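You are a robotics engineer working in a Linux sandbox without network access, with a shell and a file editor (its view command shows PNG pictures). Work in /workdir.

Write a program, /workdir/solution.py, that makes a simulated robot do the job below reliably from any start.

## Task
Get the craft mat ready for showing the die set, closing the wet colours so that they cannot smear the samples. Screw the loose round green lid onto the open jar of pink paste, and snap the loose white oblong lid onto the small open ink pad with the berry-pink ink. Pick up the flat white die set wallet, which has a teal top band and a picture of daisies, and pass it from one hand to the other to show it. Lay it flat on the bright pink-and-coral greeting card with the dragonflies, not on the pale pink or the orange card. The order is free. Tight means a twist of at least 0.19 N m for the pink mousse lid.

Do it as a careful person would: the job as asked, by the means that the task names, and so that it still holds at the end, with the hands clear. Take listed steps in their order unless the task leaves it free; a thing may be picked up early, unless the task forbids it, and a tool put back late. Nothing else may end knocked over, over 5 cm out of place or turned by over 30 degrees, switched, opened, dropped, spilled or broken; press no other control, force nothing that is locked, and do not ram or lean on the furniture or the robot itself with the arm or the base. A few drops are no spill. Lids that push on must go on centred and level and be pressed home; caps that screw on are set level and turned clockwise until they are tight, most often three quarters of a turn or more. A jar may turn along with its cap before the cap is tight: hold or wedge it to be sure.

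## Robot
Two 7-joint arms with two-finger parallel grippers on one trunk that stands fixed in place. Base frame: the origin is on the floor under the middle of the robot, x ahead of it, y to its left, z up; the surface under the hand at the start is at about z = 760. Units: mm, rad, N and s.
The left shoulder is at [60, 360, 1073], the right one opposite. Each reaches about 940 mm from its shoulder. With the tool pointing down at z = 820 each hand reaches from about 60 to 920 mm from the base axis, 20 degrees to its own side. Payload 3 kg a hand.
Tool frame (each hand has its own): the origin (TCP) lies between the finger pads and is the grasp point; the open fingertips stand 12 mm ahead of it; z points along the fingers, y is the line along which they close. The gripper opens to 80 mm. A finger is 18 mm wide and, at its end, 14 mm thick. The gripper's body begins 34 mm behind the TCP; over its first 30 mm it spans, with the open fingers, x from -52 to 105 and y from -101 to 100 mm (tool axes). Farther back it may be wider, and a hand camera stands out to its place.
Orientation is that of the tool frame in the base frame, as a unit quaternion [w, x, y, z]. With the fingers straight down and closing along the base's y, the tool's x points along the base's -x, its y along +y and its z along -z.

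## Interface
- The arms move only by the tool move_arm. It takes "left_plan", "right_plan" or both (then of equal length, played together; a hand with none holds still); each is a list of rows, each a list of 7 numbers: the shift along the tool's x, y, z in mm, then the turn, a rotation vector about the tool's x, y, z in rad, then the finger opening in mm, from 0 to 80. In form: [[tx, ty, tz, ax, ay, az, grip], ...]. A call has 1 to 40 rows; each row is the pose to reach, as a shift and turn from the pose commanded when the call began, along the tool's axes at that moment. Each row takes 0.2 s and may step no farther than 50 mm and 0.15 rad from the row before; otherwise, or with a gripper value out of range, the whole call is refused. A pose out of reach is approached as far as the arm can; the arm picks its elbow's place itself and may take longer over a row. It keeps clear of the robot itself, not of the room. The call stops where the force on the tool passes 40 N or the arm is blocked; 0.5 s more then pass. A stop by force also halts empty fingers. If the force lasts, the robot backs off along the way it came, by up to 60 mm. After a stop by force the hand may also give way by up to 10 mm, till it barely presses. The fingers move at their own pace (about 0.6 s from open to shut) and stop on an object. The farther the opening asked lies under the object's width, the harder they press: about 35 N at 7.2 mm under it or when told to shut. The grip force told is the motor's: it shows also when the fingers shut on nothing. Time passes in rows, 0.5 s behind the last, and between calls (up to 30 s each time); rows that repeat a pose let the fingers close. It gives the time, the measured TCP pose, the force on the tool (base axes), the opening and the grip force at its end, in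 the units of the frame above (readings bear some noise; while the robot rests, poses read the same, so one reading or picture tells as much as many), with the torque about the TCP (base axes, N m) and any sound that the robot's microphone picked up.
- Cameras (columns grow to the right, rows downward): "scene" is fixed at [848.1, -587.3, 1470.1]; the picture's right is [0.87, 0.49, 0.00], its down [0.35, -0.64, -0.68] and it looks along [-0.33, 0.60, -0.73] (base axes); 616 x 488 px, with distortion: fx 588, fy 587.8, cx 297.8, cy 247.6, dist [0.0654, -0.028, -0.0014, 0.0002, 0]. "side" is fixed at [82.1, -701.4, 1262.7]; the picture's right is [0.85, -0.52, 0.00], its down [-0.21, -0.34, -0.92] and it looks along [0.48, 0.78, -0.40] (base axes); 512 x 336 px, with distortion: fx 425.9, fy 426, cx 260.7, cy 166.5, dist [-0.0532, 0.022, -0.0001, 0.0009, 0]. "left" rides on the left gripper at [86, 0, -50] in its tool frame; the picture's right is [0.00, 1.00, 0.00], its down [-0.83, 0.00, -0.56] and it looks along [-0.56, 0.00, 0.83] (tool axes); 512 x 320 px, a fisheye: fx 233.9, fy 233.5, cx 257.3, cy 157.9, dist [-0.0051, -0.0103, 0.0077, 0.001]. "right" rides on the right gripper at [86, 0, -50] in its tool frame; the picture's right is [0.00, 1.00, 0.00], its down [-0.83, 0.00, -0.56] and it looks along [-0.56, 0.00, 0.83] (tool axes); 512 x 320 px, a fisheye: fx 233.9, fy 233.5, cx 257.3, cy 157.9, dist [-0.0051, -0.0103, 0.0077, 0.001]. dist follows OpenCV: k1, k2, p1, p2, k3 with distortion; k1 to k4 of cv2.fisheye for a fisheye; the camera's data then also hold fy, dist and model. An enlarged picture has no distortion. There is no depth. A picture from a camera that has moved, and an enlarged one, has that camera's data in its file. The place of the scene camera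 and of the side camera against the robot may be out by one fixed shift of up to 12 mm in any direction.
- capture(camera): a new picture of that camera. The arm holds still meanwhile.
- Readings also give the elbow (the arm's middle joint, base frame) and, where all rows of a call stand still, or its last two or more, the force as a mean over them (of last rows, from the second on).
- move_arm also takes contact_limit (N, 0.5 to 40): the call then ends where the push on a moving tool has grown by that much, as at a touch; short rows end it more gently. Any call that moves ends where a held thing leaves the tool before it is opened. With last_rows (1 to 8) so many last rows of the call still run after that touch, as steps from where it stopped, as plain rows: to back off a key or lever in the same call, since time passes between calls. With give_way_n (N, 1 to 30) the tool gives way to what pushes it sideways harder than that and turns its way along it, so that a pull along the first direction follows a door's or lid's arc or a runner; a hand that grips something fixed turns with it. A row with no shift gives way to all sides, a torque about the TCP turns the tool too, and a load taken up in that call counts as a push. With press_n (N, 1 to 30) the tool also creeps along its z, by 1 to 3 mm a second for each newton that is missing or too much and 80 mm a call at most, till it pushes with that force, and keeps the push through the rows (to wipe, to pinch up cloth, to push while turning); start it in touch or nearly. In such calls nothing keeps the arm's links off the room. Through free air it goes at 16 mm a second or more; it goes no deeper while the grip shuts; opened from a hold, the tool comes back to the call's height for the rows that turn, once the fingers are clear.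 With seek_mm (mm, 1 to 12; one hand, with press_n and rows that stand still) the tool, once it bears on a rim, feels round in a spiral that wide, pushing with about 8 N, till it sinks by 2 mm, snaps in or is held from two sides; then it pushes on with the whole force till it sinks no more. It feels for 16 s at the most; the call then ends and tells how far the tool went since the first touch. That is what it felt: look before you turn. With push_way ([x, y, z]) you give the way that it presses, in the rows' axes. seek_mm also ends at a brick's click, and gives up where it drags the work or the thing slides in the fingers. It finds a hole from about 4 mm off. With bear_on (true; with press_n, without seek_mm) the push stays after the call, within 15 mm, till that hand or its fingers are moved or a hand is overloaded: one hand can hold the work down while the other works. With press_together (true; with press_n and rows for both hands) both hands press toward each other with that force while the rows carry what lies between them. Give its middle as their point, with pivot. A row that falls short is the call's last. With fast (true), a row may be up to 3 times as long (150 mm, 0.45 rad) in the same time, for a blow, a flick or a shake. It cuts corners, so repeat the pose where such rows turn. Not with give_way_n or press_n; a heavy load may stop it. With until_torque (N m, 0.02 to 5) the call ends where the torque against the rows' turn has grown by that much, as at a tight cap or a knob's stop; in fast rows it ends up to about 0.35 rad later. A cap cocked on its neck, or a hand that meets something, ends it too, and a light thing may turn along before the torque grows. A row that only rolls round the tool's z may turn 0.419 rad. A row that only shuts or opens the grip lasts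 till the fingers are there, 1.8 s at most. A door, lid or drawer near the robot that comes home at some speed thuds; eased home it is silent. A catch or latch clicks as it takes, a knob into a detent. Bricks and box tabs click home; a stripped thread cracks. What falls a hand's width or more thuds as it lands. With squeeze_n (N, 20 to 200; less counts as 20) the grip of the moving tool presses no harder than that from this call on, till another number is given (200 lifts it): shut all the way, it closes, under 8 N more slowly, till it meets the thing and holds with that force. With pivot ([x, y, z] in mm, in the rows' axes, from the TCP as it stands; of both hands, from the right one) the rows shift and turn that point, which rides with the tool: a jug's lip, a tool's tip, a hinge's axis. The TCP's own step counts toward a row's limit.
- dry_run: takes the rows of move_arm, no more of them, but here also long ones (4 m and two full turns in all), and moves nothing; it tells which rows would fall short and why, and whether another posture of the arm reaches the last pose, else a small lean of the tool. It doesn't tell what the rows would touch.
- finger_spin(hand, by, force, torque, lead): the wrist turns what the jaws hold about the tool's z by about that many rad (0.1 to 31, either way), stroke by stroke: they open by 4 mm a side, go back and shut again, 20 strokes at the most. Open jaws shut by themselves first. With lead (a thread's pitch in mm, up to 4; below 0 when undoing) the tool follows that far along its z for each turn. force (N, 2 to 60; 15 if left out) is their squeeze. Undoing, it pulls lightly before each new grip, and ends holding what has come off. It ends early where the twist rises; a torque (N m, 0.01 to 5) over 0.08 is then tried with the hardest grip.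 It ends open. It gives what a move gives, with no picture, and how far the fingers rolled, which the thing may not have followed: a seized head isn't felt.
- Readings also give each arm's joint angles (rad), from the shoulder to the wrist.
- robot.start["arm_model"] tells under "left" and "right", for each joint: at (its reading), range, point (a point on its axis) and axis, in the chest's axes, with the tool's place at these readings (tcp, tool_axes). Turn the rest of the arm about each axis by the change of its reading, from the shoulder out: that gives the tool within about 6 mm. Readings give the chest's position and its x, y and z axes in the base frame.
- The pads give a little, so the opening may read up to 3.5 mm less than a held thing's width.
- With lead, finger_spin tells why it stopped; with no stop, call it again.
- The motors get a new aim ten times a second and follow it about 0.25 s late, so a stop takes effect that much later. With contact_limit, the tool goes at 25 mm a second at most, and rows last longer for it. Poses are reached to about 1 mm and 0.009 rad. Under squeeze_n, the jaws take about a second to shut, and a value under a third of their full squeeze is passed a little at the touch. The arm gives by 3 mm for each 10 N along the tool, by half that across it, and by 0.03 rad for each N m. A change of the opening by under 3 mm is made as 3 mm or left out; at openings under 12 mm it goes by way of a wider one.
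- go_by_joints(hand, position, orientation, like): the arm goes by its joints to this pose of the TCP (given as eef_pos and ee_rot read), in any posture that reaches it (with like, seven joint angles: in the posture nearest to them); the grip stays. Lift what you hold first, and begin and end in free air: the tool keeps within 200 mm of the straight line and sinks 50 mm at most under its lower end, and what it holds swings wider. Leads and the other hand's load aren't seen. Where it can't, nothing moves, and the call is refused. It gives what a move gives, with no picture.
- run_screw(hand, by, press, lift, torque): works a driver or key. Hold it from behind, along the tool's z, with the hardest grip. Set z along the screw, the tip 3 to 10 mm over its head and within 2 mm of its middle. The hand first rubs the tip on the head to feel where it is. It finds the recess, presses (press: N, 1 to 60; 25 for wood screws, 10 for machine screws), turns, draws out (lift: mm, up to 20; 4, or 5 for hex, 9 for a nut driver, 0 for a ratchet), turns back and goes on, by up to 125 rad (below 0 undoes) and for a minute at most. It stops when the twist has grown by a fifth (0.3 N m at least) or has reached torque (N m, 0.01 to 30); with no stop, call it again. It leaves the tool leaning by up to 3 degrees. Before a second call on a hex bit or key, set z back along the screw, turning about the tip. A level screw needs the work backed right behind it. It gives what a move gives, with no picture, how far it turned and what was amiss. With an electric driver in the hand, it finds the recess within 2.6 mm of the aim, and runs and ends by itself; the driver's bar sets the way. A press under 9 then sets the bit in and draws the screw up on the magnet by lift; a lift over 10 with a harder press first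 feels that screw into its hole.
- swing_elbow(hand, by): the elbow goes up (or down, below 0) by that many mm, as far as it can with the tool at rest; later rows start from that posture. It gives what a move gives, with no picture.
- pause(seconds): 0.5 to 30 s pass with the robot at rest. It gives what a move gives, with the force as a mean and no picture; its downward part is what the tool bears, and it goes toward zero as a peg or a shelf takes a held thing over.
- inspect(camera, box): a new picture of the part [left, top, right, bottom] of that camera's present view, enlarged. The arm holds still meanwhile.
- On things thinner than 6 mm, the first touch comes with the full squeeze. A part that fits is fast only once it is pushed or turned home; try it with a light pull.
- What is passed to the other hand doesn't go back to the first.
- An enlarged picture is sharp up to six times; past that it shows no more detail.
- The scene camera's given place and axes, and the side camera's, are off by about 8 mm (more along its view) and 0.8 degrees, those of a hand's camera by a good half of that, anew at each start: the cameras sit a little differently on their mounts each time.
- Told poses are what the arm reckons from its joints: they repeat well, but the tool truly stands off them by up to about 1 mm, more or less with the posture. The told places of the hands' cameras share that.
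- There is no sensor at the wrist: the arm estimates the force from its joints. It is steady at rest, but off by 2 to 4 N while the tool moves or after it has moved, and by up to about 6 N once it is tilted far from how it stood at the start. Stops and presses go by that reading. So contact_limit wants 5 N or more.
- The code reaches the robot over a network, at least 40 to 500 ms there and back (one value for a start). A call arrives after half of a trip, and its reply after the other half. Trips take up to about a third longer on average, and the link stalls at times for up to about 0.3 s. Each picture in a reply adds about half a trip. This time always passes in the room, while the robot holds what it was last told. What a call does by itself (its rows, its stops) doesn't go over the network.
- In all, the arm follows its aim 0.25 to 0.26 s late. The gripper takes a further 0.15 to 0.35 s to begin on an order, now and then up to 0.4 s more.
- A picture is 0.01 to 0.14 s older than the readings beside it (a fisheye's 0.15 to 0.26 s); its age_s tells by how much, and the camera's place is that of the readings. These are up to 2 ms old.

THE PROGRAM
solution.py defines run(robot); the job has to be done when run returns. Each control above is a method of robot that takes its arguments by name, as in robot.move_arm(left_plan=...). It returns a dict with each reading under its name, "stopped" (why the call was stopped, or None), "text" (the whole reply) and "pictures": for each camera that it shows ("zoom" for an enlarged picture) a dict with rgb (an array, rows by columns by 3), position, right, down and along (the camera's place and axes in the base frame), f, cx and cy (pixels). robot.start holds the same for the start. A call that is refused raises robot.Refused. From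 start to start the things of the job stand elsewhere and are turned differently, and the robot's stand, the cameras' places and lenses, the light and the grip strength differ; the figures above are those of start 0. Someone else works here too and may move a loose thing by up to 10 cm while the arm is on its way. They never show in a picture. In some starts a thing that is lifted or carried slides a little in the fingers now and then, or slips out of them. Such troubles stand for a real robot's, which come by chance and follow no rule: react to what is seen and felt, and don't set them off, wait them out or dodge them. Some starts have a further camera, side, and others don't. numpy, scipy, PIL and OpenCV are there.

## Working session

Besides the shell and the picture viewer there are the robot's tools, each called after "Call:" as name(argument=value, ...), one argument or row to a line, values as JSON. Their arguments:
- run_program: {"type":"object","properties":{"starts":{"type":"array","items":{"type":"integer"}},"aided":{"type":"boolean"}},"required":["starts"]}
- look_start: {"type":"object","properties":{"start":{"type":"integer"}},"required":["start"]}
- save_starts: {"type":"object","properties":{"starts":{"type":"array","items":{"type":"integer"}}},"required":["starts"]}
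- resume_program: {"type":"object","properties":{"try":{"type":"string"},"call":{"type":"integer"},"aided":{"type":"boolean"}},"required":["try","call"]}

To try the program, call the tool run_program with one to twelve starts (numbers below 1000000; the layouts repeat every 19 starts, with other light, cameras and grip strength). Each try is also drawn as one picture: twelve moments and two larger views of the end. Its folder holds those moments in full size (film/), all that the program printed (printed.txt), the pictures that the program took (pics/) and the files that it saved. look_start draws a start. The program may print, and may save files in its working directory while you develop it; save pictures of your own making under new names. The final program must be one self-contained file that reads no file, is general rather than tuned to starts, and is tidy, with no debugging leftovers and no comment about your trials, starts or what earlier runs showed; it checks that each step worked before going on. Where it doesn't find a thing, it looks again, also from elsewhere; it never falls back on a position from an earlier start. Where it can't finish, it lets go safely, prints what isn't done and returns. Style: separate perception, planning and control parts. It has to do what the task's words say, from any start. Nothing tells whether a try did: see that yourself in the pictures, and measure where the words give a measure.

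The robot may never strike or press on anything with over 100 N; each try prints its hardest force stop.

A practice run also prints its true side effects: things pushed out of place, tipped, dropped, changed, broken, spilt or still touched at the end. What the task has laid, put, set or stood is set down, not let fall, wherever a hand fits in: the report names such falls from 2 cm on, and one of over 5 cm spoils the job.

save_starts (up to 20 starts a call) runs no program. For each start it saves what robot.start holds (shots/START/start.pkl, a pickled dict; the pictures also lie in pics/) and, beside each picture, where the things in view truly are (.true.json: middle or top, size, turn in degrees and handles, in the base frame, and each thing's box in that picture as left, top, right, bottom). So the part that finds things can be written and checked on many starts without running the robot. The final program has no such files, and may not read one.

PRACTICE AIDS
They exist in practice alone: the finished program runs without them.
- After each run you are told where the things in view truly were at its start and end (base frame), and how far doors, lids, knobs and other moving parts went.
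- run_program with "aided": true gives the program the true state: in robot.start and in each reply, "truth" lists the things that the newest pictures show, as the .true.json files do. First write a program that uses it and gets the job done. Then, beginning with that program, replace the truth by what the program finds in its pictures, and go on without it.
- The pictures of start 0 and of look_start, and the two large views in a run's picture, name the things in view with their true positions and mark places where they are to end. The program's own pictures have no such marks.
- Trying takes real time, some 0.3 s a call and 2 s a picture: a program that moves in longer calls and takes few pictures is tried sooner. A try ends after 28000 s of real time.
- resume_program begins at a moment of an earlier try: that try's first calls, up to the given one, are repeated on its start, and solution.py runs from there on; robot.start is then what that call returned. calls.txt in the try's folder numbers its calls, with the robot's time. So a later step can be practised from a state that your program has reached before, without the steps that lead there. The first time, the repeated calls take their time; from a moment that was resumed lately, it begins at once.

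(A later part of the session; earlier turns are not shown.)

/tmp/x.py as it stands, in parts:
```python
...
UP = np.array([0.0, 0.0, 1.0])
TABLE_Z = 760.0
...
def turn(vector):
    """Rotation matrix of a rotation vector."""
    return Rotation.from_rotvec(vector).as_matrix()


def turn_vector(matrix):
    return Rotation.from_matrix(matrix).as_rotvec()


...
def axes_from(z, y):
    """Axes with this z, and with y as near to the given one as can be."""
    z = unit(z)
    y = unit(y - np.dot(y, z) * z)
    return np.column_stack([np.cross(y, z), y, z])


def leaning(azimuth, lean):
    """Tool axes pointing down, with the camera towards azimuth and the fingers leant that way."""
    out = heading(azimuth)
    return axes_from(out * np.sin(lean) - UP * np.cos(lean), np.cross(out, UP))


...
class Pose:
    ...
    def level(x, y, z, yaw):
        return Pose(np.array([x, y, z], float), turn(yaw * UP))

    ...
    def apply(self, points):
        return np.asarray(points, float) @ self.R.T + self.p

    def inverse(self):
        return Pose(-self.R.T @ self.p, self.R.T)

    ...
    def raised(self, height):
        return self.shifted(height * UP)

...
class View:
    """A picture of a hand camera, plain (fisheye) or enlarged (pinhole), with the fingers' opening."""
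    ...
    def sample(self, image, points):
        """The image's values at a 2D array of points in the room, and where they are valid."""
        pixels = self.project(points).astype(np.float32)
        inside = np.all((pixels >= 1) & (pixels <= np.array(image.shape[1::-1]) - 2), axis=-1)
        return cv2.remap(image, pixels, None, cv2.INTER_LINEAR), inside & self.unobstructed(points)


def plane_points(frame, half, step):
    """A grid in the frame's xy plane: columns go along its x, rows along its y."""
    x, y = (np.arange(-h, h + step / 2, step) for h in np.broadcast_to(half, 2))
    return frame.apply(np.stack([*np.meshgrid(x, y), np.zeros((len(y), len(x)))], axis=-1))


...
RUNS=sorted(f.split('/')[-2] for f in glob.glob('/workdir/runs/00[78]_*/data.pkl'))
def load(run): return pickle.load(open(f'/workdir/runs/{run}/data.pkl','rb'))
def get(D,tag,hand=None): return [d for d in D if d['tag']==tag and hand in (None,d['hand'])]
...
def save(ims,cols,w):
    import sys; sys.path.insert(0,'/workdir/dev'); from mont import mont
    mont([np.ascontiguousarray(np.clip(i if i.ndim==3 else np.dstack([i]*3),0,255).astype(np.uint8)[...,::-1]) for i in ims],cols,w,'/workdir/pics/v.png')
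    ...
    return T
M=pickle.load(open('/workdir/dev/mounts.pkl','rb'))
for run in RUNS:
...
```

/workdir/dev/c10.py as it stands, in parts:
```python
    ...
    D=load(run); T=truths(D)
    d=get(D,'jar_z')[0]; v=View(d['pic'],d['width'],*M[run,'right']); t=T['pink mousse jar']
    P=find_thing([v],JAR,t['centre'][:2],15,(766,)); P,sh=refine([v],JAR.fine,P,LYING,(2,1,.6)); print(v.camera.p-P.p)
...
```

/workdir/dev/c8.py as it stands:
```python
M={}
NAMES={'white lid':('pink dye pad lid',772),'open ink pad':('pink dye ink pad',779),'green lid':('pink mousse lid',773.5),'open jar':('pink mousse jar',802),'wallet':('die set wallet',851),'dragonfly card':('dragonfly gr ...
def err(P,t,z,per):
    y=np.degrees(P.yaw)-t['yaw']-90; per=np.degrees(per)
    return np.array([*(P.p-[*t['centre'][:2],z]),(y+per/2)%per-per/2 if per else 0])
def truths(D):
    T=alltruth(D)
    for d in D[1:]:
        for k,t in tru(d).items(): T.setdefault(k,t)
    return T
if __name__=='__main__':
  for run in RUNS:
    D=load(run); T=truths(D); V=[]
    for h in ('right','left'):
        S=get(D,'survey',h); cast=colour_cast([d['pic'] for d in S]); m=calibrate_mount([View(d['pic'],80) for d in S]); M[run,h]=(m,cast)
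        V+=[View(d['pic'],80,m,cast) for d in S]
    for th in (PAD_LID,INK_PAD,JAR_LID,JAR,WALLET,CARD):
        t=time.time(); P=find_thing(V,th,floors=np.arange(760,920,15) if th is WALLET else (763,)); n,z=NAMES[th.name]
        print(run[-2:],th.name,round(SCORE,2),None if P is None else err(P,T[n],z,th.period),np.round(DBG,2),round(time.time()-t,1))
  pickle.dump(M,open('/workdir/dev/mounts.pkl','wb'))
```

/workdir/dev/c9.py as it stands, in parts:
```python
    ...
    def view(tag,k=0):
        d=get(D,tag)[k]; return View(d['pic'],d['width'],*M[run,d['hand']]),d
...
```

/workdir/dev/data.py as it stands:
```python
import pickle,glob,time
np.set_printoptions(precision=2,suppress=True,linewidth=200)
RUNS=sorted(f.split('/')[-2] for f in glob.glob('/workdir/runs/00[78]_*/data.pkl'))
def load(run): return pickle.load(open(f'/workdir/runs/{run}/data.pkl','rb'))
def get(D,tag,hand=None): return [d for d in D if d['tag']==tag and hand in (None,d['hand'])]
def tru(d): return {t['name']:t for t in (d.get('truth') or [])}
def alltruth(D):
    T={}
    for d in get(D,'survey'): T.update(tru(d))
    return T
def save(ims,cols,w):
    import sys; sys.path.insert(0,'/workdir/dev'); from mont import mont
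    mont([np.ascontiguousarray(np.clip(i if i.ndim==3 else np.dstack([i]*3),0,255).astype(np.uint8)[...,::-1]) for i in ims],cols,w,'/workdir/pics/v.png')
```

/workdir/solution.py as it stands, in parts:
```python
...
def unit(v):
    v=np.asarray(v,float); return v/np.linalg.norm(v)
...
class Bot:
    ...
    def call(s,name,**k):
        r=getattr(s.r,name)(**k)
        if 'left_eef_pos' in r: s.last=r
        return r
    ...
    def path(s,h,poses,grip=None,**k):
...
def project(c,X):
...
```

```bash
cd /workdir && for k in 0 1 11; do echo == $k; grep -E "^(stroke|touch|lifted)" runs/006_start$k/printed.txt | sed -E 's/right t [0-9.]+ //; s/ q \[.*\] stop/ stop/; s/ dR \[[^]]*\]//' | cut -c1-170; grep TRUE runs/006_start$k/printed.txt | grep mousse | sed -E "s/pink mousse //g" | cut -c1-170| tail -10; done; cat runs/008_start38/log.txt | cut -c1-200 | grep -v fine
```

```text
== 0
lifted p [ 399.8 -170.   859.8] dp [-0.2  0.  -0.2] F [1.9, 1.9, 0.7] T [-0.19, 0.34, -0.11] w 67.0 34.3 stop None 
touch p [ 539.1 -155.2  787.9] dp [0. 0. 0.] F [1.0, -0.5, 4.3] T [0.23, -0.09, 0.16] w 67.0 35.1 stop stopped in row 10 (right hand): the force on the tool changed by as
lifted p [400.3 -49.5 899.5] dp [ 0.3  0.5 -0.5] F [-1.6, 0.9, 0.5] T [0.13, -0.05, -0.13] w 67.9 35.1 stop None 
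touch p [ 785.3 -205.3  818.1] dp [0. 0. 0.] F [-1.0, -0.3, 2.1] T [0.15, 0.01, 0.06] w 67.9 35.4 stop stopped in row 10 (right hand): the force on the tool changed by as
stroke0 0.08 p [ 787.  -200.5  817.8] dp [ 1.   1.5 -0.3] F [-2.5, -0.5, 9.6] T [0.59, -0.31, 0.12] w 67.9 34.5 stop None 
stroke1 0.12 p [ 788.7 -202.1  808.3] dp [ 2.7 -0.1 -8.3] F [-1.5, -1.9, 28.5] T [0.07, 0.09, 0.0] w 66.4 31.9 stop None 
stroke2 0.13 p [ 790.5 -203.6  816.7] dp [ 4.5 -1.6  0.1] F [3.2, -7.5, 29.8] T [0.08, 0.28, 0.02] w 66.1 35.3 stop None 
stroke3 -0.01 p [ 790.8 -203.7  814.7] dp [ 4.8 -1.7 -1.9] F [3.9, -4.8, 27.0] T [-0.41, -0.09, 0.05] w 66.7 33.7 stop None 
stroke4 0.09 p [ 790.4 -203.7  816.3] dp [ 4.4 -1.7 -0.3] F [3.6, -7.0, 29.5] T [-0.1, 0.12, 0.11] w 66.7 34.2 stop None 
stroke5 0.10 p [ 790.5 -204.5  813.5] dp [ 4.5 -2.5 -3.1] F [4.4, -7.7, 29.7] T [0.22, 0.29, -0.04] w 67.3 34.7 stop None 
stroke6 0.03 p [ 790.5 -202.7  815.8] dp [ 4.5 -0.7 -0.8] F [5.0, -2.5, 28.4] T [-0.62, 0.06, 0.0] w 66.4 34.4 stop None 
stroke7 0.04 p [ 790.4 -201.8  816.1] dp [ 4.4  0.2 -0.5] F [5.3, -6.4, 25.1] T [0.11, -0.15, 0.15] w 65.8 35.4 stop None 
stroke8 0.22 p [ 788.6 -200.5  814.7] dp [ 2.6  1.5 -1.9] F [1.5, -0.6, 28.8] T [0.01, 0.13, 0.25] w 66.1 35.1 stop None 
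   TRUE [('jar', [786.0, -202.0, 784.0], 152.0, 0, [766.0, 802.0], None), ('lid', [784.0, -206.0, 808.0], -95.0, 1, [801.0, 816.0], None)]
   TRUE [('jar', [790.0, -199.0, 784.0], 117.0, 0, [766.0, 802.0], None), ('lid', [785.0, -200.0, 808.0], -149.0, 3, [799.0, 817.0], None)]
   TRUE [('jar', [786.0, -201.0, 784.0], 104.0, 0, [766.0, 802.0], None), ('lid', [786.0, -201.0, 802.0], 164.0, 0, [795.0, 809.0], None)]
   TRUE [('jar', [788.0, -203.0, 784.0], 101.0, 0, [766.0, 802.0], None), ('lid', [788.0, -203.0, 802.0], 108.0, 0, [795.0, 808.0], None)]
   TRUE [('jar', [790.0, -203.0, 784.0], 99.0, 0, [766.0, 802.0], None), ('lid', [790.0, -203.0, 801.0], 51.0, 0, [794.0, 808.0], None)]
   TRUE [('jar', [786.0, -203.0, 784.0], 98.0, 0, [766.0, 802.0], None), ('lid', [786.0, -203.0, 801.0], -3.0, 0, [794.0, 808.0], None)]
   TRUE [('jar', [787.0, -203.0, 784.0], 96.0, 0, [766.0, 802.0], None), ('lid', [787.0, -203.0, 800.0], -55.0, 0, [794.0, 807.0], None)]
   TRUE [('jar', [791.0, -203.0, 784.0], 92.0, 0, [766.0, 802.0], None), ('lid', [791.0, -203.0, 800.0], -111.0, 0, [793.0, 807.0], None)]
   TRUE [('jar', [791.0, -202.0, 784.0], 89.0, 0, [766.0, 802.0], None), ('lid', [791.0, -202.0, 800.0], -166.0, 0, [793.0, 806.0], None)]
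   TRUE [('jar', [790.0, -200.0, 784.0], 49.0, 0, [766.0, 802.0], None), ('lid', [790.0, -200.0, 799.0], 139.0, 0, [793.0, 806.0], None)]
== 1
lifted p [ 449.8 -120.1  861. ] dp [-0.2 -0.1  1. ] F [0.2, 1.6, -0.5] T [-0.11, 0.09, -0.09] w 66.6 44.6 stop None 
touch p [ 589.7 -107.9  788.7] dp [0. 0. 0.] F [0.4, 0.6, 2.6] T [-0.04, 0.11, -0.01] w 66.6 45.5 stop stopped in row 11 (right hand): the force on the tool changed by as
lifted p [450.5   0.3 900.5] dp [0.5 0.3 0.5] F [1.5, -0.7, 0.0] T [0.09, 0.14, -0.07] w 67.7 44.6 stop None 
touch p [ 833.2 -166.7  819. ] dp [0. 0. 0.] F [0.3, -0.2, 1.8] T [0.02, 0.11, -0.02] w 67.7 44.9 stop stopped in row 8 (right hand): the force on the tool changed by as 
stroke0 -0.02 p [ 833.1 -165.7  813. ] dp [ 0.6  1.3 -6. ] F [3.2, 0.8, 9.2] T [0.09, 0.29, 0.06] w 67.7 45.1 stop None 
stroke1 -0.01 p [ 835.  -165.1  815.6] dp [ 2.5  1.9 -1.9] F [-4.6, -3.7, 28.3] T [-0.07, 0.27, -0.1] w 67.0 44.9 stop None 
stroke2 0.03 p [ 835.9 -164.7  816.7] dp [ 3.4  2.3 -0.8] F [0.0, -1.6, 29.7] T [-0.16, 0.03, -0.06] w 65.9 45.2 stop None 
stroke3 0.03 p [ 835.9 -164.3  817.1] dp [ 3.4  2.7 -0.4] F [1.6, -0.6, 29.6] T [-0.24, 0.2, 0.03] w 65.9 44.9 stop None 
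stroke4 0.01 p [ 835.7 -162.8  817.5] dp [3.2 4.2 0. ] F [0.1, -0.5, 29.3] T [0.14, 0.19, 0.08] w 66.2 44.7 stop None 
stroke5 -0.04 p [ 835.1 -160.4  817.9] dp [2.6 6.6 0.4] F [6.1, 6.1, 28.4] T [-0.22, 0.16, -0.02] w 65.5 41.1 stop None 
stroke6 -0.01 p [ 834.9 -159.9  817. ] dp [ 2.4  7.1 -0.5] F [1.8, 6.1, 27.4] T [0.04, 0.05, -0.02] w 65.9 45.3 stop None 
stroke7 0.09 p [ 835.7 -165.   818.2] dp [3.2 2.  0.7] F [4.1, 0.0, 30.5] T [-0.3, 0.17, 0.22] w 64.8 44.9 stop None 
stroke8 0.19 p [ 834.8 -164.8  817.6] dp [2.3 2.2 0.1] F [2.0, -1.3, 29.7] T [-0.09, 0.27, 0.22] w 65.5 44.3 stop None 
   TRUE [('jar', [831.0, -167.0, 784.0], 65.0, 0, [766.0, 802.0], None), ('lid', [833.0, -168.0, 809.0], -95.0, 0, [802.0, 816.0], None)]
   TRUE [('jar', [833.0, -167.0, 784.0], 60.0, 0, [766.0, 802.0], None), ('lid', [833.0, -167.0, 802.0], -150.0, 0, [795.0, 809.0], None)]
   TRUE [('jar', [834.0, -166.0, 784.0], 58.0, 0, [766.0, 802.0], None), ('lid', [834.0, -166.0, 802.0], 156.0, 0, [795.0, 808.0], None)]
   TRUE [('jar', [836.0, -166.0, 784.0], 56.0, 0, [766.0, 802.0], None), ('lid', [835.0, -166.0, 801.0], 102.0, 0, [794.0, 808.0], None)]
   TRUE [('jar', [836.0, -166.0, 784.0], 53.0, 0, [766.0, 802.0], None), ('lid', [836.0, -166.0, 801.0], 47.0, 0, [794.0, 808.0], None)]
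   TRUE [('jar', [836.0, -164.0, 784.0], 51.0, 0, [766.0, 802.0], None), ('lid', [836.0, -164.0, 800.0], -9.0, 0, [794.0, 807.0], None)]
   TRUE [('jar', [838.0, -163.0, 784.0], 49.0, 0, [766.0, 802.0], None), ('lid', [838.0, -163.0, 800.0], -60.0, 0, [793.0, 807.0], None)]
   TRUE [('jar', [838.0, -162.0, 784.0], 47.0, 0, [766.0, 802.0], None), ('lid', [838.0, -162.0, 800.0], -112.0, 0, [793.0, 806.0], None)]
   TRUE [('jar', [839.0, -167.0, 784.0], 13.0, 0, [766.0, 802.0], None), ('lid', [839.0, -167.0, 799.0], -167.0, 0, [792.0, 806.0], None)]
   TRUE [('jar', [837.0, -166.0, 784.0], -41.0, 0, [766.0, 802.0], None), ('lid', [837.0, -166.0, 799.0], 138.0, 0, [793.0, 806.0], None)]
== 11
lifted p [449.7 -69.3 860.7] dp [-0.3  0.7  0.7] F [0.5, 0.2, -0.1] T [0.0, 0.08, -0.07] w 66.8 29.0 stop None 
touch p [587.2 -55.6 792.9] dp [0. 0. 0.] F [1.0, 0.6, 0.4] T [-0.04, 0.07, 0.04] w 66.8 28.7 stop stopped in row 8 (right hand): the force on the tool changed by as much
lifted p [450.2  50.3 900.1] dp [0.2 0.3 0.1] F [1.0, 1.9, -0.5] T [-0.19, 0.24, -0.22] w 67.6 27.8 stop None 
touch p [ 822.3 -118.7  816.9] dp [0. 0. 0.] F [0.9, 1.9, 0.5] T [-0.23, 0.07, -0.11] w 67.2 26.3 stop stopped in row 9 (right hand): the force on the tool changed by as 
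stroke0 -0.17 p [ 823.3 -118.7  814.2] dp [ 1.3  0.3 -2.7] F [0.6, 3.1, 10.1] T [-0.26, 0.21, -0.2] w 66.8 25.4 stop None 
stroke1 -0.19 p [ 824.3 -116.8  813.9] dp [ 2.3  2.2 -1.5] F [0.1, -0.5, 28.8] T [-0.62, 0.3, -0.18] w 66.0 29.0 stop None 
stroke2 -0.19 p [ 825.1 -114.7  812.9] dp [ 3.1  4.3 -2.5] F [0.7, 2.7, 29.2] T [-0.46, 0.17, -0.11] w 66.8 29.2 stop None 
stroke3 -0.18 p [ 824.7 -115.2  804.5] dp [  2.7   3.8 -10.9] F [-0.3, 5.2, 26.4] T [-0.57, 0.3, -0.21] w 66.4 28.7 stop None 
stroke4 -0.18 p [ 824.6 -113.5  813.6] dp [ 2.6  5.5 -1.8] F [1.1, 5.4, 29.7] T [0.14, 0.06, -0.27] w 66.4 29.0 stop None 
stroke5 -0.21 p [ 824.  -111.8  813.3] dp [ 2.   7.2 -2.1] F [0.4, 8.1, 27.7] T [0.02, 0.04, -0.21] w 66.8 28.8 stop None 
stroke6 -0.09 p [ 824.3 -115.   814.7] dp [ 2.3  4.  -0.7] F [0.8, 4.5, 29.8] T [-0.14, 0.11, -0.12] w 65.2 28.8 stop None 
stroke7 -0.04 p [ 824.9 -116.5  809.9] dp [ 2.9  2.5 -5.5] F [1.2, 3.1, 29.1] T [-0.51, 0.16, -0.03] w 66.0 29.4 stop None 
stroke8 -0.10 p [ 825.5 -117.6  814.7] dp [ 3.5  1.4 -0.7] F [4.9, 0.0, 30.3] T [-0.71, 0.2, 0.0] w 65.6 29.3 stop None 
   TRUE [('jar', [822.0, -119.0, 784.0], 173.0, 0, [766.0, 802.0], None), ('lid', [823.0, -118.0, 805.0], -85.0, 8, [792.0, 818.0], None)]
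   TRUE [('jar', [825.0, -119.0, 784.0], 165.0, 0, [766.0, 802.0], None), ('lid', [825.0, -119.0, 802.0], -139.0, 0, [795.0, 809.0], None)]
   TRUE [('jar', [827.0, -117.0, 784.0], 161.0, 0, [766.0, 802.0], None), ('lid', [827.0, -117.0, 802.0], 165.0, 0, [795.0, 808.0], None)]
   TRUE [('jar', [828.0, -115.0, 784.0], 158.0, 0, [766.0, 802.0], None), ('lid', [828.0, -115.0, 801.0], 108.0, 0, [794.0, 808.0], None)]
   TRUE [('jar', [828.0, -116.0, 784.0], 154.0, 0, [766.0, 802.0], None), ('lid', [828.0, -116.0, 801.0], 47.0, 0, [794.0, 807.0], None)]
   TRUE [('jar', [827.0, -114.0, 784.0], 151.0, 0, [766.0, 802.0], None), ('lid', [827.0, -113.0, 800.0], -10.0, 0, [793.0, 807.0], None)]
   TRUE [('jar', [828.0, -112.0, 784.0], 148.0, 0, [766.0, 802.0], None), ('lid', [828.0, -112.0, 800.0], -65.0, 0, [793.0, 807.0], None)]
   TRUE [('jar', [832.0, -117.0, 784.0], 135.0, 0, [766.0, 802.0], None), ('lid', [832.0, -117.0, 799.0], -113.0, 0, [793.0, 806.0], None)]
   TRUE [('jar', [832.0, -118.0, 784.0], 88.0, 0, [766.0, 802.0], None), ('lid', [832.0, -118.0, 799.0], -165.0, 0, [793.0, 806.0], None)]
   TRUE [('jar', [833.0, -119.0, 784.0], 32.0, 0, [766.0, 802.0], None), ('lid', [833.0, -119.0, 799.0], 139.0, 0, [792.0, 806.0], None)]
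right [400, -420, 1060] [-0.3  -0.63  0.12  2.7   0.08  1.08 -0.24] [-0.297, -0.641, 0.113, 2.7, 0.084, 1.075, -0.246] 4.2
left [ 386.  200. 1080.] [-0.01 -0.64  0.42  2.6   0.27  1.15  0.22] [-0.021, -0.649, 0.431, 2.609, 0.281, 1.145, 0.213] 5.9
left [ 595.28  264.12 1050.  ] [ 0.14  0.01  0.04  2.11 -0.    1.02 -0.7 ] [0.077, 0.01, 0.099, 2.112, -0.002, 1.021, -0.695] 8.4
left [ 688.14  114.82 1023.6 ] [ 0.3   0.42  0.18  1.64 -0.47  1.11 -1.41] [0.304, 0.421, 0.176, 1.637, -0.468, 1.115, -1.415] 10.5
left [ 518.01  125.83 1055.83] [ 0.24 -0.07  0.18  2.19  0.22  1.05  1.35] [0.288, -0.073, 0.129, 2.196, 0.213, 1.047, 1.354] 15.3
left [ 445.73  158.06 1052.02] [ 0.22 -0.02  0.13  2.12  0.27  1.54  0.45] [0.274, -0.026, 0.08, 2.121, 0.272, 1.536, 0.452] 17.8
left [400, 420, 1060] [-0.3  -0.64  0.12  2.7   0.08  1.08 -0.24] [-0.295, -0.634, 0.117, 2.697, 0.075, 1.075, -0.236] 20.6
right [ 416. -150. 1050.] [ 0.07 -0.42  0.44  2.53  0.21  1.01  0.37] [0.061, -0.424, 0.452, 2.522, 0.208, 1.019, 0.37] 22.4
right [ 615.28 -264.12 1050.  ] [ 0.12  0.07  0.05  2.04 -0.    1.03 -0.7 ] [-0.033, 0.072, 0.206, 2.037, -0.014, 1.037, -0.691] 24.9
right [ 741.99 -184.17 1035.83] [ 0.19  0.5   0.12  1.48 -0.25  1.14 -1.69] [0.192, 0.499, 0.129, 1.475, -0.257, 1.147, -1.689] 27.5
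right [ 703.19  -50.   1018.34] [ 0.24  0.4   0.25  1.79 -0.51  0.62 -2.32] [0.215, 0.403, 0.284, 1.791, -0.531, 0.625, -2.307] 29.5
right [ 494.27  -91.94 1012.02] [ 0.33 -0.15  0.26  2.51 -0.79  0.48 -1.72] [0.298, -0.152, 0.288, 2.513, -0.785, 0.487, -1.721] 31.9
right [ 355.26   22.85 1043.7 ] [ 0.52 -0.01  0.56  2.14 -0.45  1.32 -0.83] [0.501, -0.002, 0.578, 2.14, -0.454, 1.33, -0.833] 34.2
right [ 400. -120.  896.] [ 0.36 -0.06  0.26  2.67  0.03  0.53 -0.98] [0.293, -0.063, 0.326, 2.676, 0.051, 0.522, -0.997] 36.4
True [ 541.  -156.7  786.5]
right [400. -50. 967.] [ 0.62 -0.2   0.08  2.76 -0.38  0.16 -2.6 ] [0.63, -0.197, 0.066, 2.761, -0.389, 0.155, -2.597] 74.3
right [np.float64(736.636551984287), np.float64(-230.5), 950] [-0.22  0.45  0.41  1.97 -0.03  0.34 -3.52] [-0.255, 0.459, 0.45, 1.97, -0.068, 0.349, -3.492] 89.2
over [ 0.3 -0.1 44.5]
touch [ 0.2  0.5 28.2]
right [ 330. -100. 1000.] [ 0.33 -0.35 -0.03  2.96  1.74  1.27 -1.04] [0.309, -0.344, -0.019, 2.957, 1.74, 1.281, -1.047] 105.9
left [ 535.28  134.12 1150.  ] [ 0.2  -0.11  0.23  1.99  0.03  1.26 -0.45] [0.18, -0.108, 0.255, 1.984, 0.024, 1.267, -0.449] 121.7
left [ 615.95   50.13 1138.34] [0.44 0.64 0.04 0.92 0.11 1.99 0.33] [0.426, 0.648, 0.063, 0.916, 0.101, 1.995, 0.335] 125.3
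```

```bash
cd /workdir && grep -H "^lifted" runs/006_start*/printed.txt | sed -E 's/.*start([0-9]+).* w ([0-9.]+ [0-9.]+).*/\1 \2/' | tr '\n' ';'; echo; cat > dev/c12.py <<'E'
M=pickle.load(open('/workdir/dev/mounts.pkl','rb'))
def relief(views, step=4.0):
    floor=Pose.level(600,0,TABLE_Z+3,0); half=(400,480)
    grid=plane_points(floor,half,step)
    images=[cv2.GaussianBlur(np.log(v.rgb+20),None,1.0) for v in views]
    def stack(images,pts):
        out=[]
        for v,im in zip(views,images):
            val,ok=v.sample(im,pts); s=v.camera.p-pts; ok&=s[...,2]>0.6*np.linalg.norm(s,axis=-1)
            out.append(np.where(ok[...,None],val,np.nan))
        return np.array(out)
    S=stack(images,grid); mos=np.nanmedian(S,0)
    gains=np.nanmedian((S-mos).reshape(len(views),-1,3),1); images=[im-np.float32(g) for im,g in zip(images,gains)]
    S=stack(images,grid); mos=np.nanmedian(S,0)
    diff=np.linalg.norm(S-mos,axis=-1)
    H=np.full(grid.shape[:2],TABLE_Z); best=np.zeros(grid.shape[:2])
    for h in np.arange(20,130,6):
        pts=grid+h*UP; S=stack(images,pts); med=np.nanmedian(S,0); dev=np.linalg.norm(S-med,axis=-1)
        odd=[]
        for v,d in zip(views,diff):
            hit=pts+(pts-v.camera.p)*h/(v.camera.p[2]-pts[0,0,2])
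            odd.append(cv2.remap(np.float32(d),np.float32((hit-grid[0,0])[...,:2]/step),None,cv2.INTER_LINEAR))
        odd=np.nan_to_num(np.array(odd)); n=np.isfinite(dev).sum(0)
        votes=np.sum((dev<0.15)&(odd>0.2),0)
        sc=ndimage.uniform_filter(votes/np.maximum(n,4),3)
        H[sc>0.5]=TABLE_Z+3+h; best=np.maximum(best,sc)
    return H,np.exp(np.nan_to_num(mos))-20,best
import warnings; warnings.simplefilter('ignore')
ims=[]
for run in RUNS[:3]:
    D=load(run); V=[]
    for h in ('right','left'): V+=[View(d['pic'],80,*M[run,h]) for d in get(D,'survey',h)]
    t=time.time(); H,mos,best=relief(V); print(time.time()-t)
    ims+=[mos,cv2.applyColorMap(np.uint8(np.clip((H-760)*2,0,255)),cv2.COLORMAP_TURBO)[...,::-1],best*255]
ims=[np.ascontiguousarray(np.swapaxes(i,0,1)[::-1,::-1]) for i in ims]
save(ims,3,600)
E
cat src/[abc]_*.py dev/data.py > /tmp/x.py; sed '/^if __name__/,$d' dev/c8.py >> /tmp/x.py; cat dev/c12.py >> /tmp/x.py; python3 /tmp/x.py
```

```text
0 67.0 34.3;0 67.9 35.1;1 66.6 44.6;1 67.7 44.6;10 67.1 28.7;10 68.2 29.3;11 66.8 29.0;11 67.6 27.8;2 66.9 39.1;2 68.0 38.9;3 66.9 37.5;3 68.0 37.8;4 67.0 21.9;4 68.0 22.7;5 67.0 30.0;5 68.0 30.1;6 66.7 38.6;6 67.9 39.4;7 66.7 42.5;7 67.9 41.7;8 67.0 30.2;8 68.0 30.4;9 66.9 39.2;9 67.8 38.5;
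3.1409425735473633
3.0215096473693848
2.943542718887329
```

View /workdir/pics/v.png

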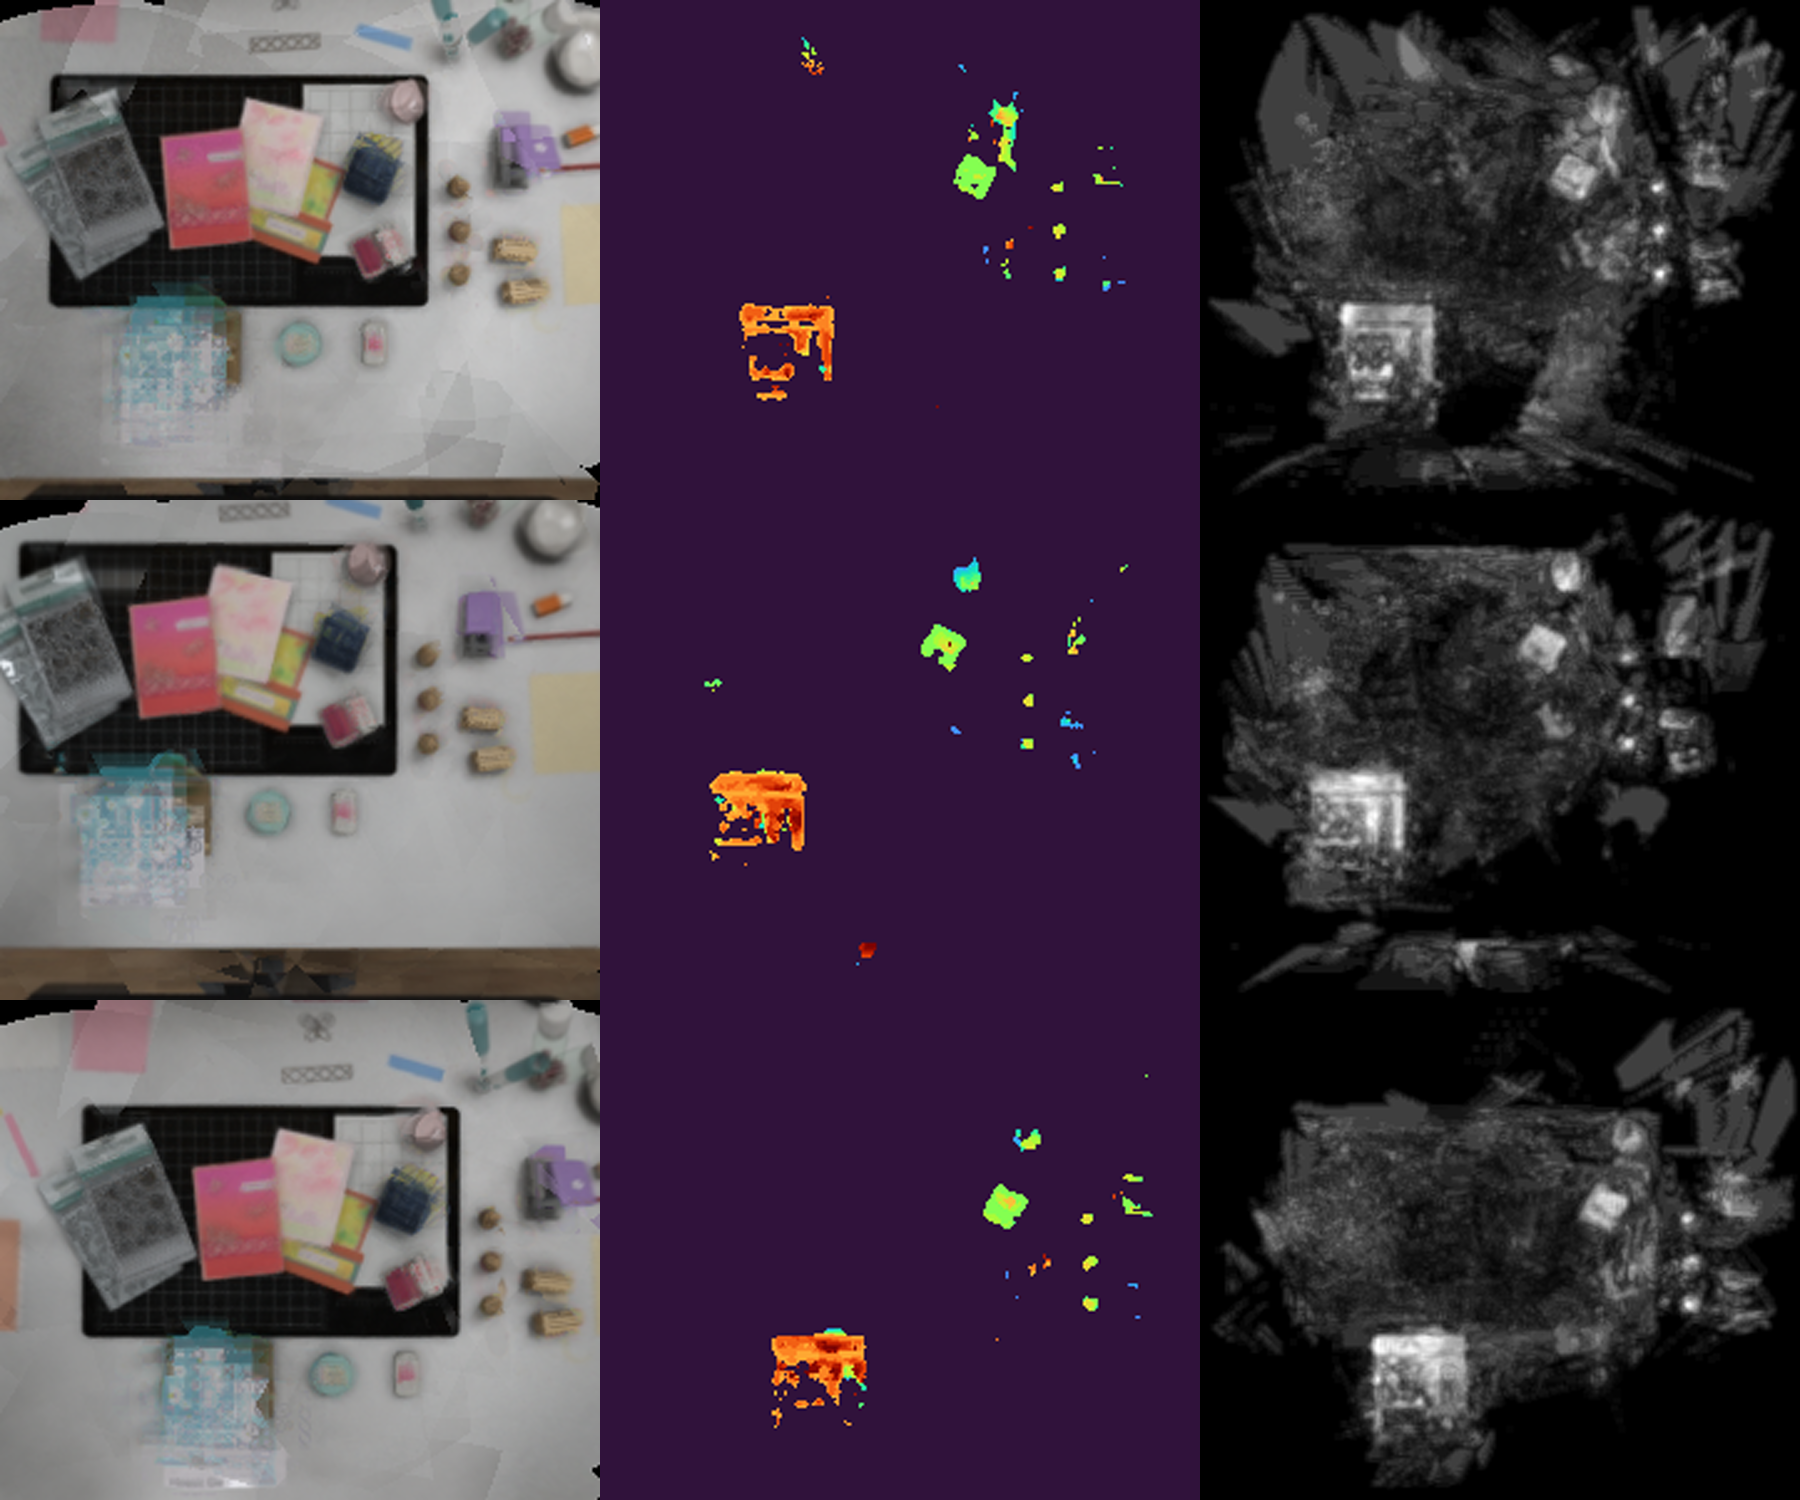

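```bash
cd /workdir && cat > src/e_arm.py <<'E'


# ======================================================================================
# Planning: what the arm can reach
# ======================================================================================

class ArmModel:
    """An arm's kinematics, from the robot's own description of it."""

    EASY = np.array([0.0, 0.0, 0.0, 1.8, 0.0, 1.3, -0.8])  # a posture far from all joint limits

    def __init__(self, start, side):
        model = start["arm_model"][side]
        chest = Pose(np.array(start["chest position"], float), np.transpose(start["chest axes"]))
        self.at = np.array(model["at"])
        self.low, self.high = np.transpose(model["range"]) + [[0.06], [-0.06]]
        self.points = chest.apply(model["point"])
        self.axes = np.array([unit(chest.R @ axis) for axis in model["axis"]])
        _, y, z = np.array(model["tool_axes"])
        self.tool = chest @ Pose(np.array(model["tcp"], float), axes_from(z, y))

    def forward(self, joints):
        """The tool's pose, and each joint's point and axis."""
        link, points, axes = Pose(np.zeros(3), np.eye(3)), [], []
        for point, axis, rotation in zip(self.points, self.axes, turn(self.axes * (joints - self.at)[:, None])):
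            points.append(link.apply(point))
            axes.append(link.R @ axis)
            link = link @ Pose(point - rotation @ point, rotation)
        return link @ self.tool, np.array(points), np.array(axes)

    def solve(self, pose, joints):
        """The joint angles for the pose that lie near the given ones, or None."""
        for _ in range(60):
            tool, points, axes = self.forward(joints)
            error = np.concatenate([(pose.p - tool.p) / 300, turn_vector(pose.R @ tool.R.T)])
            if np.abs(error).max() < 1e-3:
                return joints
            jacobian = np.vstack([np.cross(axes, tool.p - points).T / 300, axes.T])
            for _ in range(3):
                step = jacobian.T @ np.linalg.solve(jacobian @ jacobian.T + 1e-3 * np.eye(6), error)
                jacobian[:, ((joints <= self.low) & (step < 0)) | ((joints >= self.high) & (step > 0))] = 0
            joints = np.clip(joints + step * min(1, 0.4 / (np.abs(step).max() + 1e-9)), self.low, self.high)
        return None

    def posture(self, pose):
        """The easiest joint angles for the pose, or None."""
        found = [self.solve(pose, np.array([0.1, 0, 0, 2, 0, 1.1, roll])) for roll in (-2.8, -0.8, 1.2)]
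        return min((joints for joints in found if joints is not None), default=None,
                   key=lambda joints: np.linalg.norm((joints - self.EASY) / (self.high - self.low)))

    def follows(self, path, joints=None):
        """Whether the arm can go along the poses, from these joint angles or from its easiest."""
        if joints is None:
            joints = self.posture(path[0])
        for pose in path:
            if joints is not None:
                joints = self.solve(pose, joints)
        return joints is not None


def line(start, goal, step=40.0, long_way=False):
    """Poses from start to goal, at most step and 0.12 rad apart."""
    rotation = turn_vector(goal.R @ start.R.T)
    if long_way and np.linalg.norm(rotation) > np.pi / 2:
        rotation = rotation - 2 * np.pi * unit(rotation)
    count = int(max(np.linalg.norm(goal.p - start.p) / step, np.linalg.norm(rotation) / 0.12)) + 1
    return [Pose(start.p + (goal.p - start.p) * share, turn(rotation * share) @ start.R)
            for share in np.arange(1, count + 1) / count]
E
cat > src/g_hand.py <<'E'


# ======================================================================================
# Control: one hand
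# ======================================================================================

class Trouble(Exception):
    """A step has not worked."""


class Hand:
    """Moves one arm by poses in the base frame, and takes its camera's pictures."""

    def __init__(self, robot, side):
        self.robot, self.side = robot, side
        self.model = ArmModel(robot.start, side)
        self.reply = robot.start
        self.aim = self.tcp  # the pose last commanded
        self.opening = OPEN  # the opening last commanded
        self.mount, self.cast = np.zeros(6), np.ones(3)

    def read(self, name):
        return np.array(self.reply[f"{self.side}_{name}"], float)

    @property
    def tcp(self):
        return Pose(self.read("eef_pos"), Rotation.from_quat(np.roll(self.read("ee_rot"), -1)).as_matrix())

    @property
    def width(self):
        return float(self.read("grip_width"))

    def play(self, poses, openings=None, **options):
        """Plays the poses as the rows of one call. Returns whether it ran to its end."""
        openings = np.broadcast_to(self.opening if openings is None else openings, len(poses))
        steps = [self.aim.inverse() @ pose for pose in poses]
        rows = [np.hstack([step.p, turn_vector(step.R), opening]).tolist() for step, opening in zip(steps, openings)]
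        self.reply = self.robot.move_arm(**{f"{self.side}_plan": rows}, **options)
        self.aim, self.opening = self.tcp if self.reply["stopped"] else poses[-1], float(openings[-1])
        return not self.reply["stopped"]

    def follow(self, path, **options):
        return all(self.play(path[first:first + 20], **options) for first in range(0, len(path), 20))

    def move(self, goal, step=40.0):
        """Goes straight through free air, turning the way round that the wrist allows."""
        for _ in range(3):
            long_way = not self.model.follows(line(self.aim, goal), self.read("joint angles"))
            if not self.follow(line(self.aim, goal, step, long_way)):
                raise Trouble(f"the {self.side} arm was stopped: {self.reply['stopped']}")
            miss = goal.inverse() @ self.tcp
            if np.linalg.norm(miss.p) < 1.3 and np.linalg.norm(turn_vector(miss.R)) < 0.012:
                return
            self.aim = self.tcp
        if np.linalg.norm(miss.p) > 3:
            raise Trouble(f"the {self.side} arm cannot reach its goal")

    def travel(self, goal):
        """Changes posture high over the table."""
        joints = self.model.posture(goal)
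        if joints is None:
            raise Trouble(f"the {self.side} arm cannot reach its goal")
        try:
            self.reply = self.robot.go_by_joints(hand=self.side, position=goal.p.tolist(), like=joints.tolist(),
                                                 orientation=np.roll(Rotation.from_matrix(goal.R).as_quat(), 1).tolist())
        except self.robot.Refused:
            return self.move(goal)
        self.aim = goal
        if self.reply["stopped"]:
            self.aim = self.tcp
            self.move(goal)

    def grip(self, opening, rows=1):
        """Opens or shuts the fingers, gently if it is spread over many rows."""
        self.play([self.aim] * rows, np.linspace(self.width, opening, rows + 1)[1:])

    def press(self, path, force):
        """Follows the path while pushing down."""
        return self.play(path, press_n=force, push_way=(-self.aim.R.T @ UP).tolist())

    def heard(self, sound):
        return any(sound in text for text in self.reply["text"].splitlines() if text.startswith("heard"))

    def look(self):
        picture = self.robot.capture(camera=self.side)["pictures"][self.side]
        return View(picture, self.width, self.mount, self.cast)

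    def enlarge(self, view, middle, radius):
        """A closer picture of a ball in the view that the camera has now."""
        height, width = view.rgb.shape[:2]
        half = view.focal[0] * np.arcsin(min(radius / np.linalg.norm(middle - view.camera.p), 0.9))
        pixel = np.clip(view.project(middle), 0, [width, height])
        box = np.clip([pixel - half, pixel + half], 0, [width, height]).astype(int).ravel().tolist()
        picture = self.robot.inspect(camera=self.side, box=box)["pictures"]["zoom"]
        return View(picture, self.width, self.mount, self.cast)
E
cat > dev/e7.py <<'E'
OPEN=80.0
np.set_printoptions(precision=2,suppress=True,linewidth=200)
def run(robot):
    log=open('log.txt','w'); P=lambda *a:print(*a,file=log,flush=True)
    r,l=Hand(robot,'right'),Hand(robot,'left')
    def T(cam='right'): return {t['name']:t for t in robot.capture(camera=cam)['truth']}
    def tr():
        t=T(); return [(t[n]['centre'],t[n]['yaw'],t[n]['tilt']) for n in ('pink mousse jar','pink mousse lid') if n in t]
    t={x['name']:x for x in robot.start['truth']}; jar=np.array(t['pink mousse jar']['centre']); off=np.array(t['pink dye ink pad']['centre'])-[539,-157,773]
    l.travel(Pose(np.array([400,420,1060.]),leaning(np.pi,0)))
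    f=rad(25); R=leaning(rad(45),f); c=off+[400,-50,776.5]
    r.travel(Pose(c+[0,0,200],R)); c[:2]=T()['pink mousse lid']['centre'][:2]
    r.move(Pose(c+[0,0,20],R)); r.move(Pose(c,R),8); r.grip(0); r.move(Pose(c+[0,0,115],R)); P('grip',r.width,r.read('finger_force'))
    A0,A1=rad(40),rad(-15); home=np.array([*jar[:2],0.])
    r.move(Pose(home+[0,0,890],leaning(A0,f))); r.move(Pose(home+[0,0,830],leaning(A0,f)))
    t=T(); home[:2]+=np.array(t['pink mousse jar']['centre'][:2])-t['pink mousse lid']['centre'][:2]
    r.move(Pose(home+[0,0,826],leaning(A0,f))); r.follow(line(r.aim,r.aim.raised(-25),2),contact_limit=6); P('touch',r.tcp.p,tr())
    def arc(p,a0,a1,tip,n=8): return [Pose(p-leaning(a,f)@tip,leaning(a,f)) for a in np.linspace(a0,a1,n+1)[1:]]
    r.press([r.aim]*3+arc(r.aim.p,A0,A1,np.zeros(3)),10); r.grip(80); r.move(r.aim.raised(45)); P('first',tr())
    tip=np.array([-7,0,11.]); r.grip(46)
    for s in range(11):
        t=T()['pink mousse lid']; p=np.array([*t['centre'][:2],t['foot_top_z'][1]+4.])
        r.move(Pose(p+[0,0,8]-leaning(A0,f)@tip,leaning(A0,f))); r.move(r.aim.raised(-8),4)
        ok=r.press([r.aim]*7,30); P('  pressed',ok,r.tcp.apply(tip)-p,r.read('force'),r.read('wrist_torque'))
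        ok=r.play(arc(p,A0,A1,tip),press_n=30,push_way=(-r.aim.R.T@UP).tolist(),**(dict(until_torque=0.2) if s%2 else {}))
        P(s,ok,(r.reply['stopped'] or '')[:150],r.tcp.apply(tip)-p,r.read('force'),r.width)
        def meas(n=4):
            a=[];b=[]
            for i in range(n): r.play([r.aim]); a.append(r.read('wrist_torque')[2])
            for i in range(n): r.reply=robot.pause(seconds=1); b.append(r.read('wrist_torque')[2])
            return np.array(a),np.array(b),r.read('force')
        P('   on',*meas()); r.move(r.aim.raised(25),15); P('   off',*meas()); P('   ',tr())
    r.move(r.aim.raised(60))
E
cat > dev/build.sh <<'E'
#!/bin/bash
cd /workdir; cat src/a_*.py src/b_*.py src/c_*.py src/e_*.py src/g_*.py dev/e7.py > solution.py
E
bash dev/build.sh; python3 -c "import solution"
```

```text
(no output)
```

Call:
run_program(
  starts=[4,11],
  aided=true,
)

```text
start 4: the program ran to its end; ended at 375 s after 286 calls; force stops 0; side effects: none; picture: runs/009_start4/film.png
truly, at the start (base frame, mm): pink mousse jar middle [832.0, -103.0, 784.0], turned 1.0 degrees; pink dye ink pad middle [589.0, -107.0, 773.0], turned -66.0 degrees; die set wallet middle [412.0, 180.0, 848.0], turned -90.0 degrees; dragonfly greeting card middle [696.0, 149.0, 769.0], turned -85.0 degrees; die wallet cover middle [412.0, 180.0, 850.0], turned to -0.0 degrees (shut 0.0, open 178.0); wooden card rack middle [440.0, 180.0, 803.0], turned -90.0 degrees; yellow blending tool middle [560.0, -255.0, 796.0], turned -90.0 degrees; pink blending tool middle [630.0, -255.0, 796.0], turned -90.0 degrees; yellow pigment pad lid middle [719.0, -118.0, 815.0], turned -119.0 degrees; coral dye pad lid middle [606.0, -144.0, 778.0], turned -66.0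 degrees; yellow pigment ink pad middle [719.0, -118.0, 809.0], turned -119.0 degrees; coral dye ink pad middle [606.0, -144.0, 773.0], turned -66.0 degrees; white blending tool middle [700.0, -252.0, 796.0], turned -90.0 degrees; red pigment pad lid middle [720.0, -116.0, 797.0], turned -114.0 degrees; pink mousse lid middle [450.0, 0.0, 767.0], turned -90.0 degrees; red pigment ink pad middle [720.0, -116.0, 791.0], turned -114.0 degrees
truly, at the end (base frame, mm): pink mousse jar middle [850.0, -84.0, 784.0], turned 131.0 degrees; pink dye ink pad middle [589.0, -107.0, 773.0], turned -66.0 degrees; die set wallet middle [412.0, 180.0, 848.0], turned -90.0 degrees; dragonfly greeting card middle [696.0, 149.0, 769.0], turned -85.0 degrees; pink mousse lid middle [850.0, -84.0, 800.0], turned 42.0 degrees; yellow pigment pad lid middle [719.0, -118.0, 815.0], turned -119.0 degrees; yellow pigment ink pad middle [719.0, -118.0, 809.0], turned -119.0 degrees; red pigment pad lid middle [720.0, -116.0, 797.0], turned -114.0 degrees; red pigment ink pad middle [720.0, -116.0, 791.0], turned -114.0 degrees; blue card offcut middle [945.0, -135.0, 760.0], turned -16.0 degrees; green pigment pad lid middle [718.0, -113.0, 779.0], turned -112.0 degrees; green pigment ink pad middle [718.0, -113.0, 773.0], turned -112.0 degrees; glue stick middle [915.0, -245.0, 808.0], turned -90.0 degrees; mosaic die middle [935.0, 25.0, 760.0], turned -86.0 degrees; pale pink greeting card front middle [746.0, 44.0, 771.0], turned to -0.0 degrees (shut 0.0, open 178.0); pale pink greeting card middle [746.0, 44.0, 770.0], turned -104.0 degrees
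truly, parts that move: die wallet cover turns from 0 (shut) to 178 (open) degrees: -0 at the start, -0 to -0 on the way, -0 at the end; orange card flap turns from 0 (shut) to 178 (open) degrees: -0 at the start, -0 to -0 on the way, -0 at the end; dragonfly greeting card front turns from 0 (shut) to 178 (open) degrees: -0 at the start, -0 to -0 on the way, -0 at the end; pale pink greeting card front turns from 0 (shut) to 178 (open) degrees: -0 at the start, -0 to -0 on the way, -0 at the end

start 11: the program ran to its end; ended at 448 s after 291 calls; force stops 0; side effects: none; picture: runs/009_start11/film.png
truly, at the start (base frame, mm): pink mousse jar middle [822.0, -119.0, 784.0], turned 173.0 degrees; pink dye ink pad middle [589.0, -57.0, 773.0], turned -66.0 degrees; die set wallet middle [413.0, 230.0, 848.0], turned -90.0 degrees; dragonfly greeting card middle [697.0, 199.0, 769.0], turned -85.0 degrees; die wallet cover middle [413.0, 230.0, 850.0], turned to -0.0 degrees (shut 0.0, open 178.0); wooden card rack middle [440.0, 230.0, 803.0], turned -90.0 degrees; yellow blending tool middle [560.0, -205.0, 796.0], turned -90.0 degrees; pink blending tool middle [630.0, -205.0, 796.0], turned -90.0 degrees; pink mousse lid middle [450.0, 50.0, 767.0], turned -90.0 degrees; white blending tool middle [700.0, -202.0, 796.0], turned -90.0 degrees; coral dye pad lid middle [606.0, -94.0, 778.0], turned -66.0 degrees; yellow pigment pad lid middle [719.0, -68.0, 815.0], turned -119.0 degrees; coral dye ink pad middle [606.0, -94.0, 773.0], turned -66.0 degrees; yellow pigment ink pad middle [719.0, -68.0, 809.0], turned -119.0 degrees; wooden stamp middle [600.0, -290.0, 772.0], turned -96.0 degrees; orange card flap middle [635.0, 75.0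, 768.0], turned to -0.0 degrees (shut 0.0, open 178.0)
truly, at the end (base frame, mm): pink mousse jar middle [825.0, -107.0, 784.0], turned -86.0 degrees; pink dye ink pad middle [589.0, -57.0, 773.0], turned -66.0 degrees; die set wallet middle [413.0, 230.0, 848.0], turned -90.0 degrees; dragonfly greeting card middle [697.0, 199.0, 769.0], turned -85.0 degrees; pink mousse lid middle [825.0, -107.0, 800.0], turned 15.0 degrees; yellow pigment pad lid middle [719.0, -68.0, 815.0], turned -119.0 degrees; yellow pigment ink pad middle [719.0, -68.0, 809.0], turned -119.0 degrees; red pigment pad lid middle [720.0, -66.0, 797.0], turned -114.0 degrees; glue stick middle [915.0, -195.0, 808.0], turned -90.0 degrees; red pigment ink pad middle [720.0, -66.0, 791.0], turned -114.0 degrees; green pigment pad lid middle [718.0, -63.0, 779.0], turned -112.0 degrees; green pigment ink pad middle [718.0, -63.0, 773.0], turned -112.0 degrees; blue card offcut middle [945.0, -85.0, 760.0], turned -16.0 degrees; white blending tool middle [700.0, -202.0, 796.0], turned -90.0 degrees; lid middle [930.0, -290.0, 844.0], turned -90.0 degrees; punch lever middle [749.0, -290.0, 807.0], turned to -0.0 degrees (shut 0.0, open 15.0)
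truly, parts that move: die wallet cover turns from 0 (shut) to 178 (open) degrees: -0 at the start, -0 to -0 on the way, -0 at the end; orange card flap turns from 0 (shut) to 178 (open) degrees: -0 at the start, -0 to -0 on the way, -0 at the end; punch lever turns from 0 (shut) to 15 (open) degrees: -0 at the start, -0 to -0 on the way, -0 at the end; dragonfly greeting card front turns from 0 (shut) to 178 (open) degrees: -0 at the start, -0 to -0 on the way, -0 at the end
```

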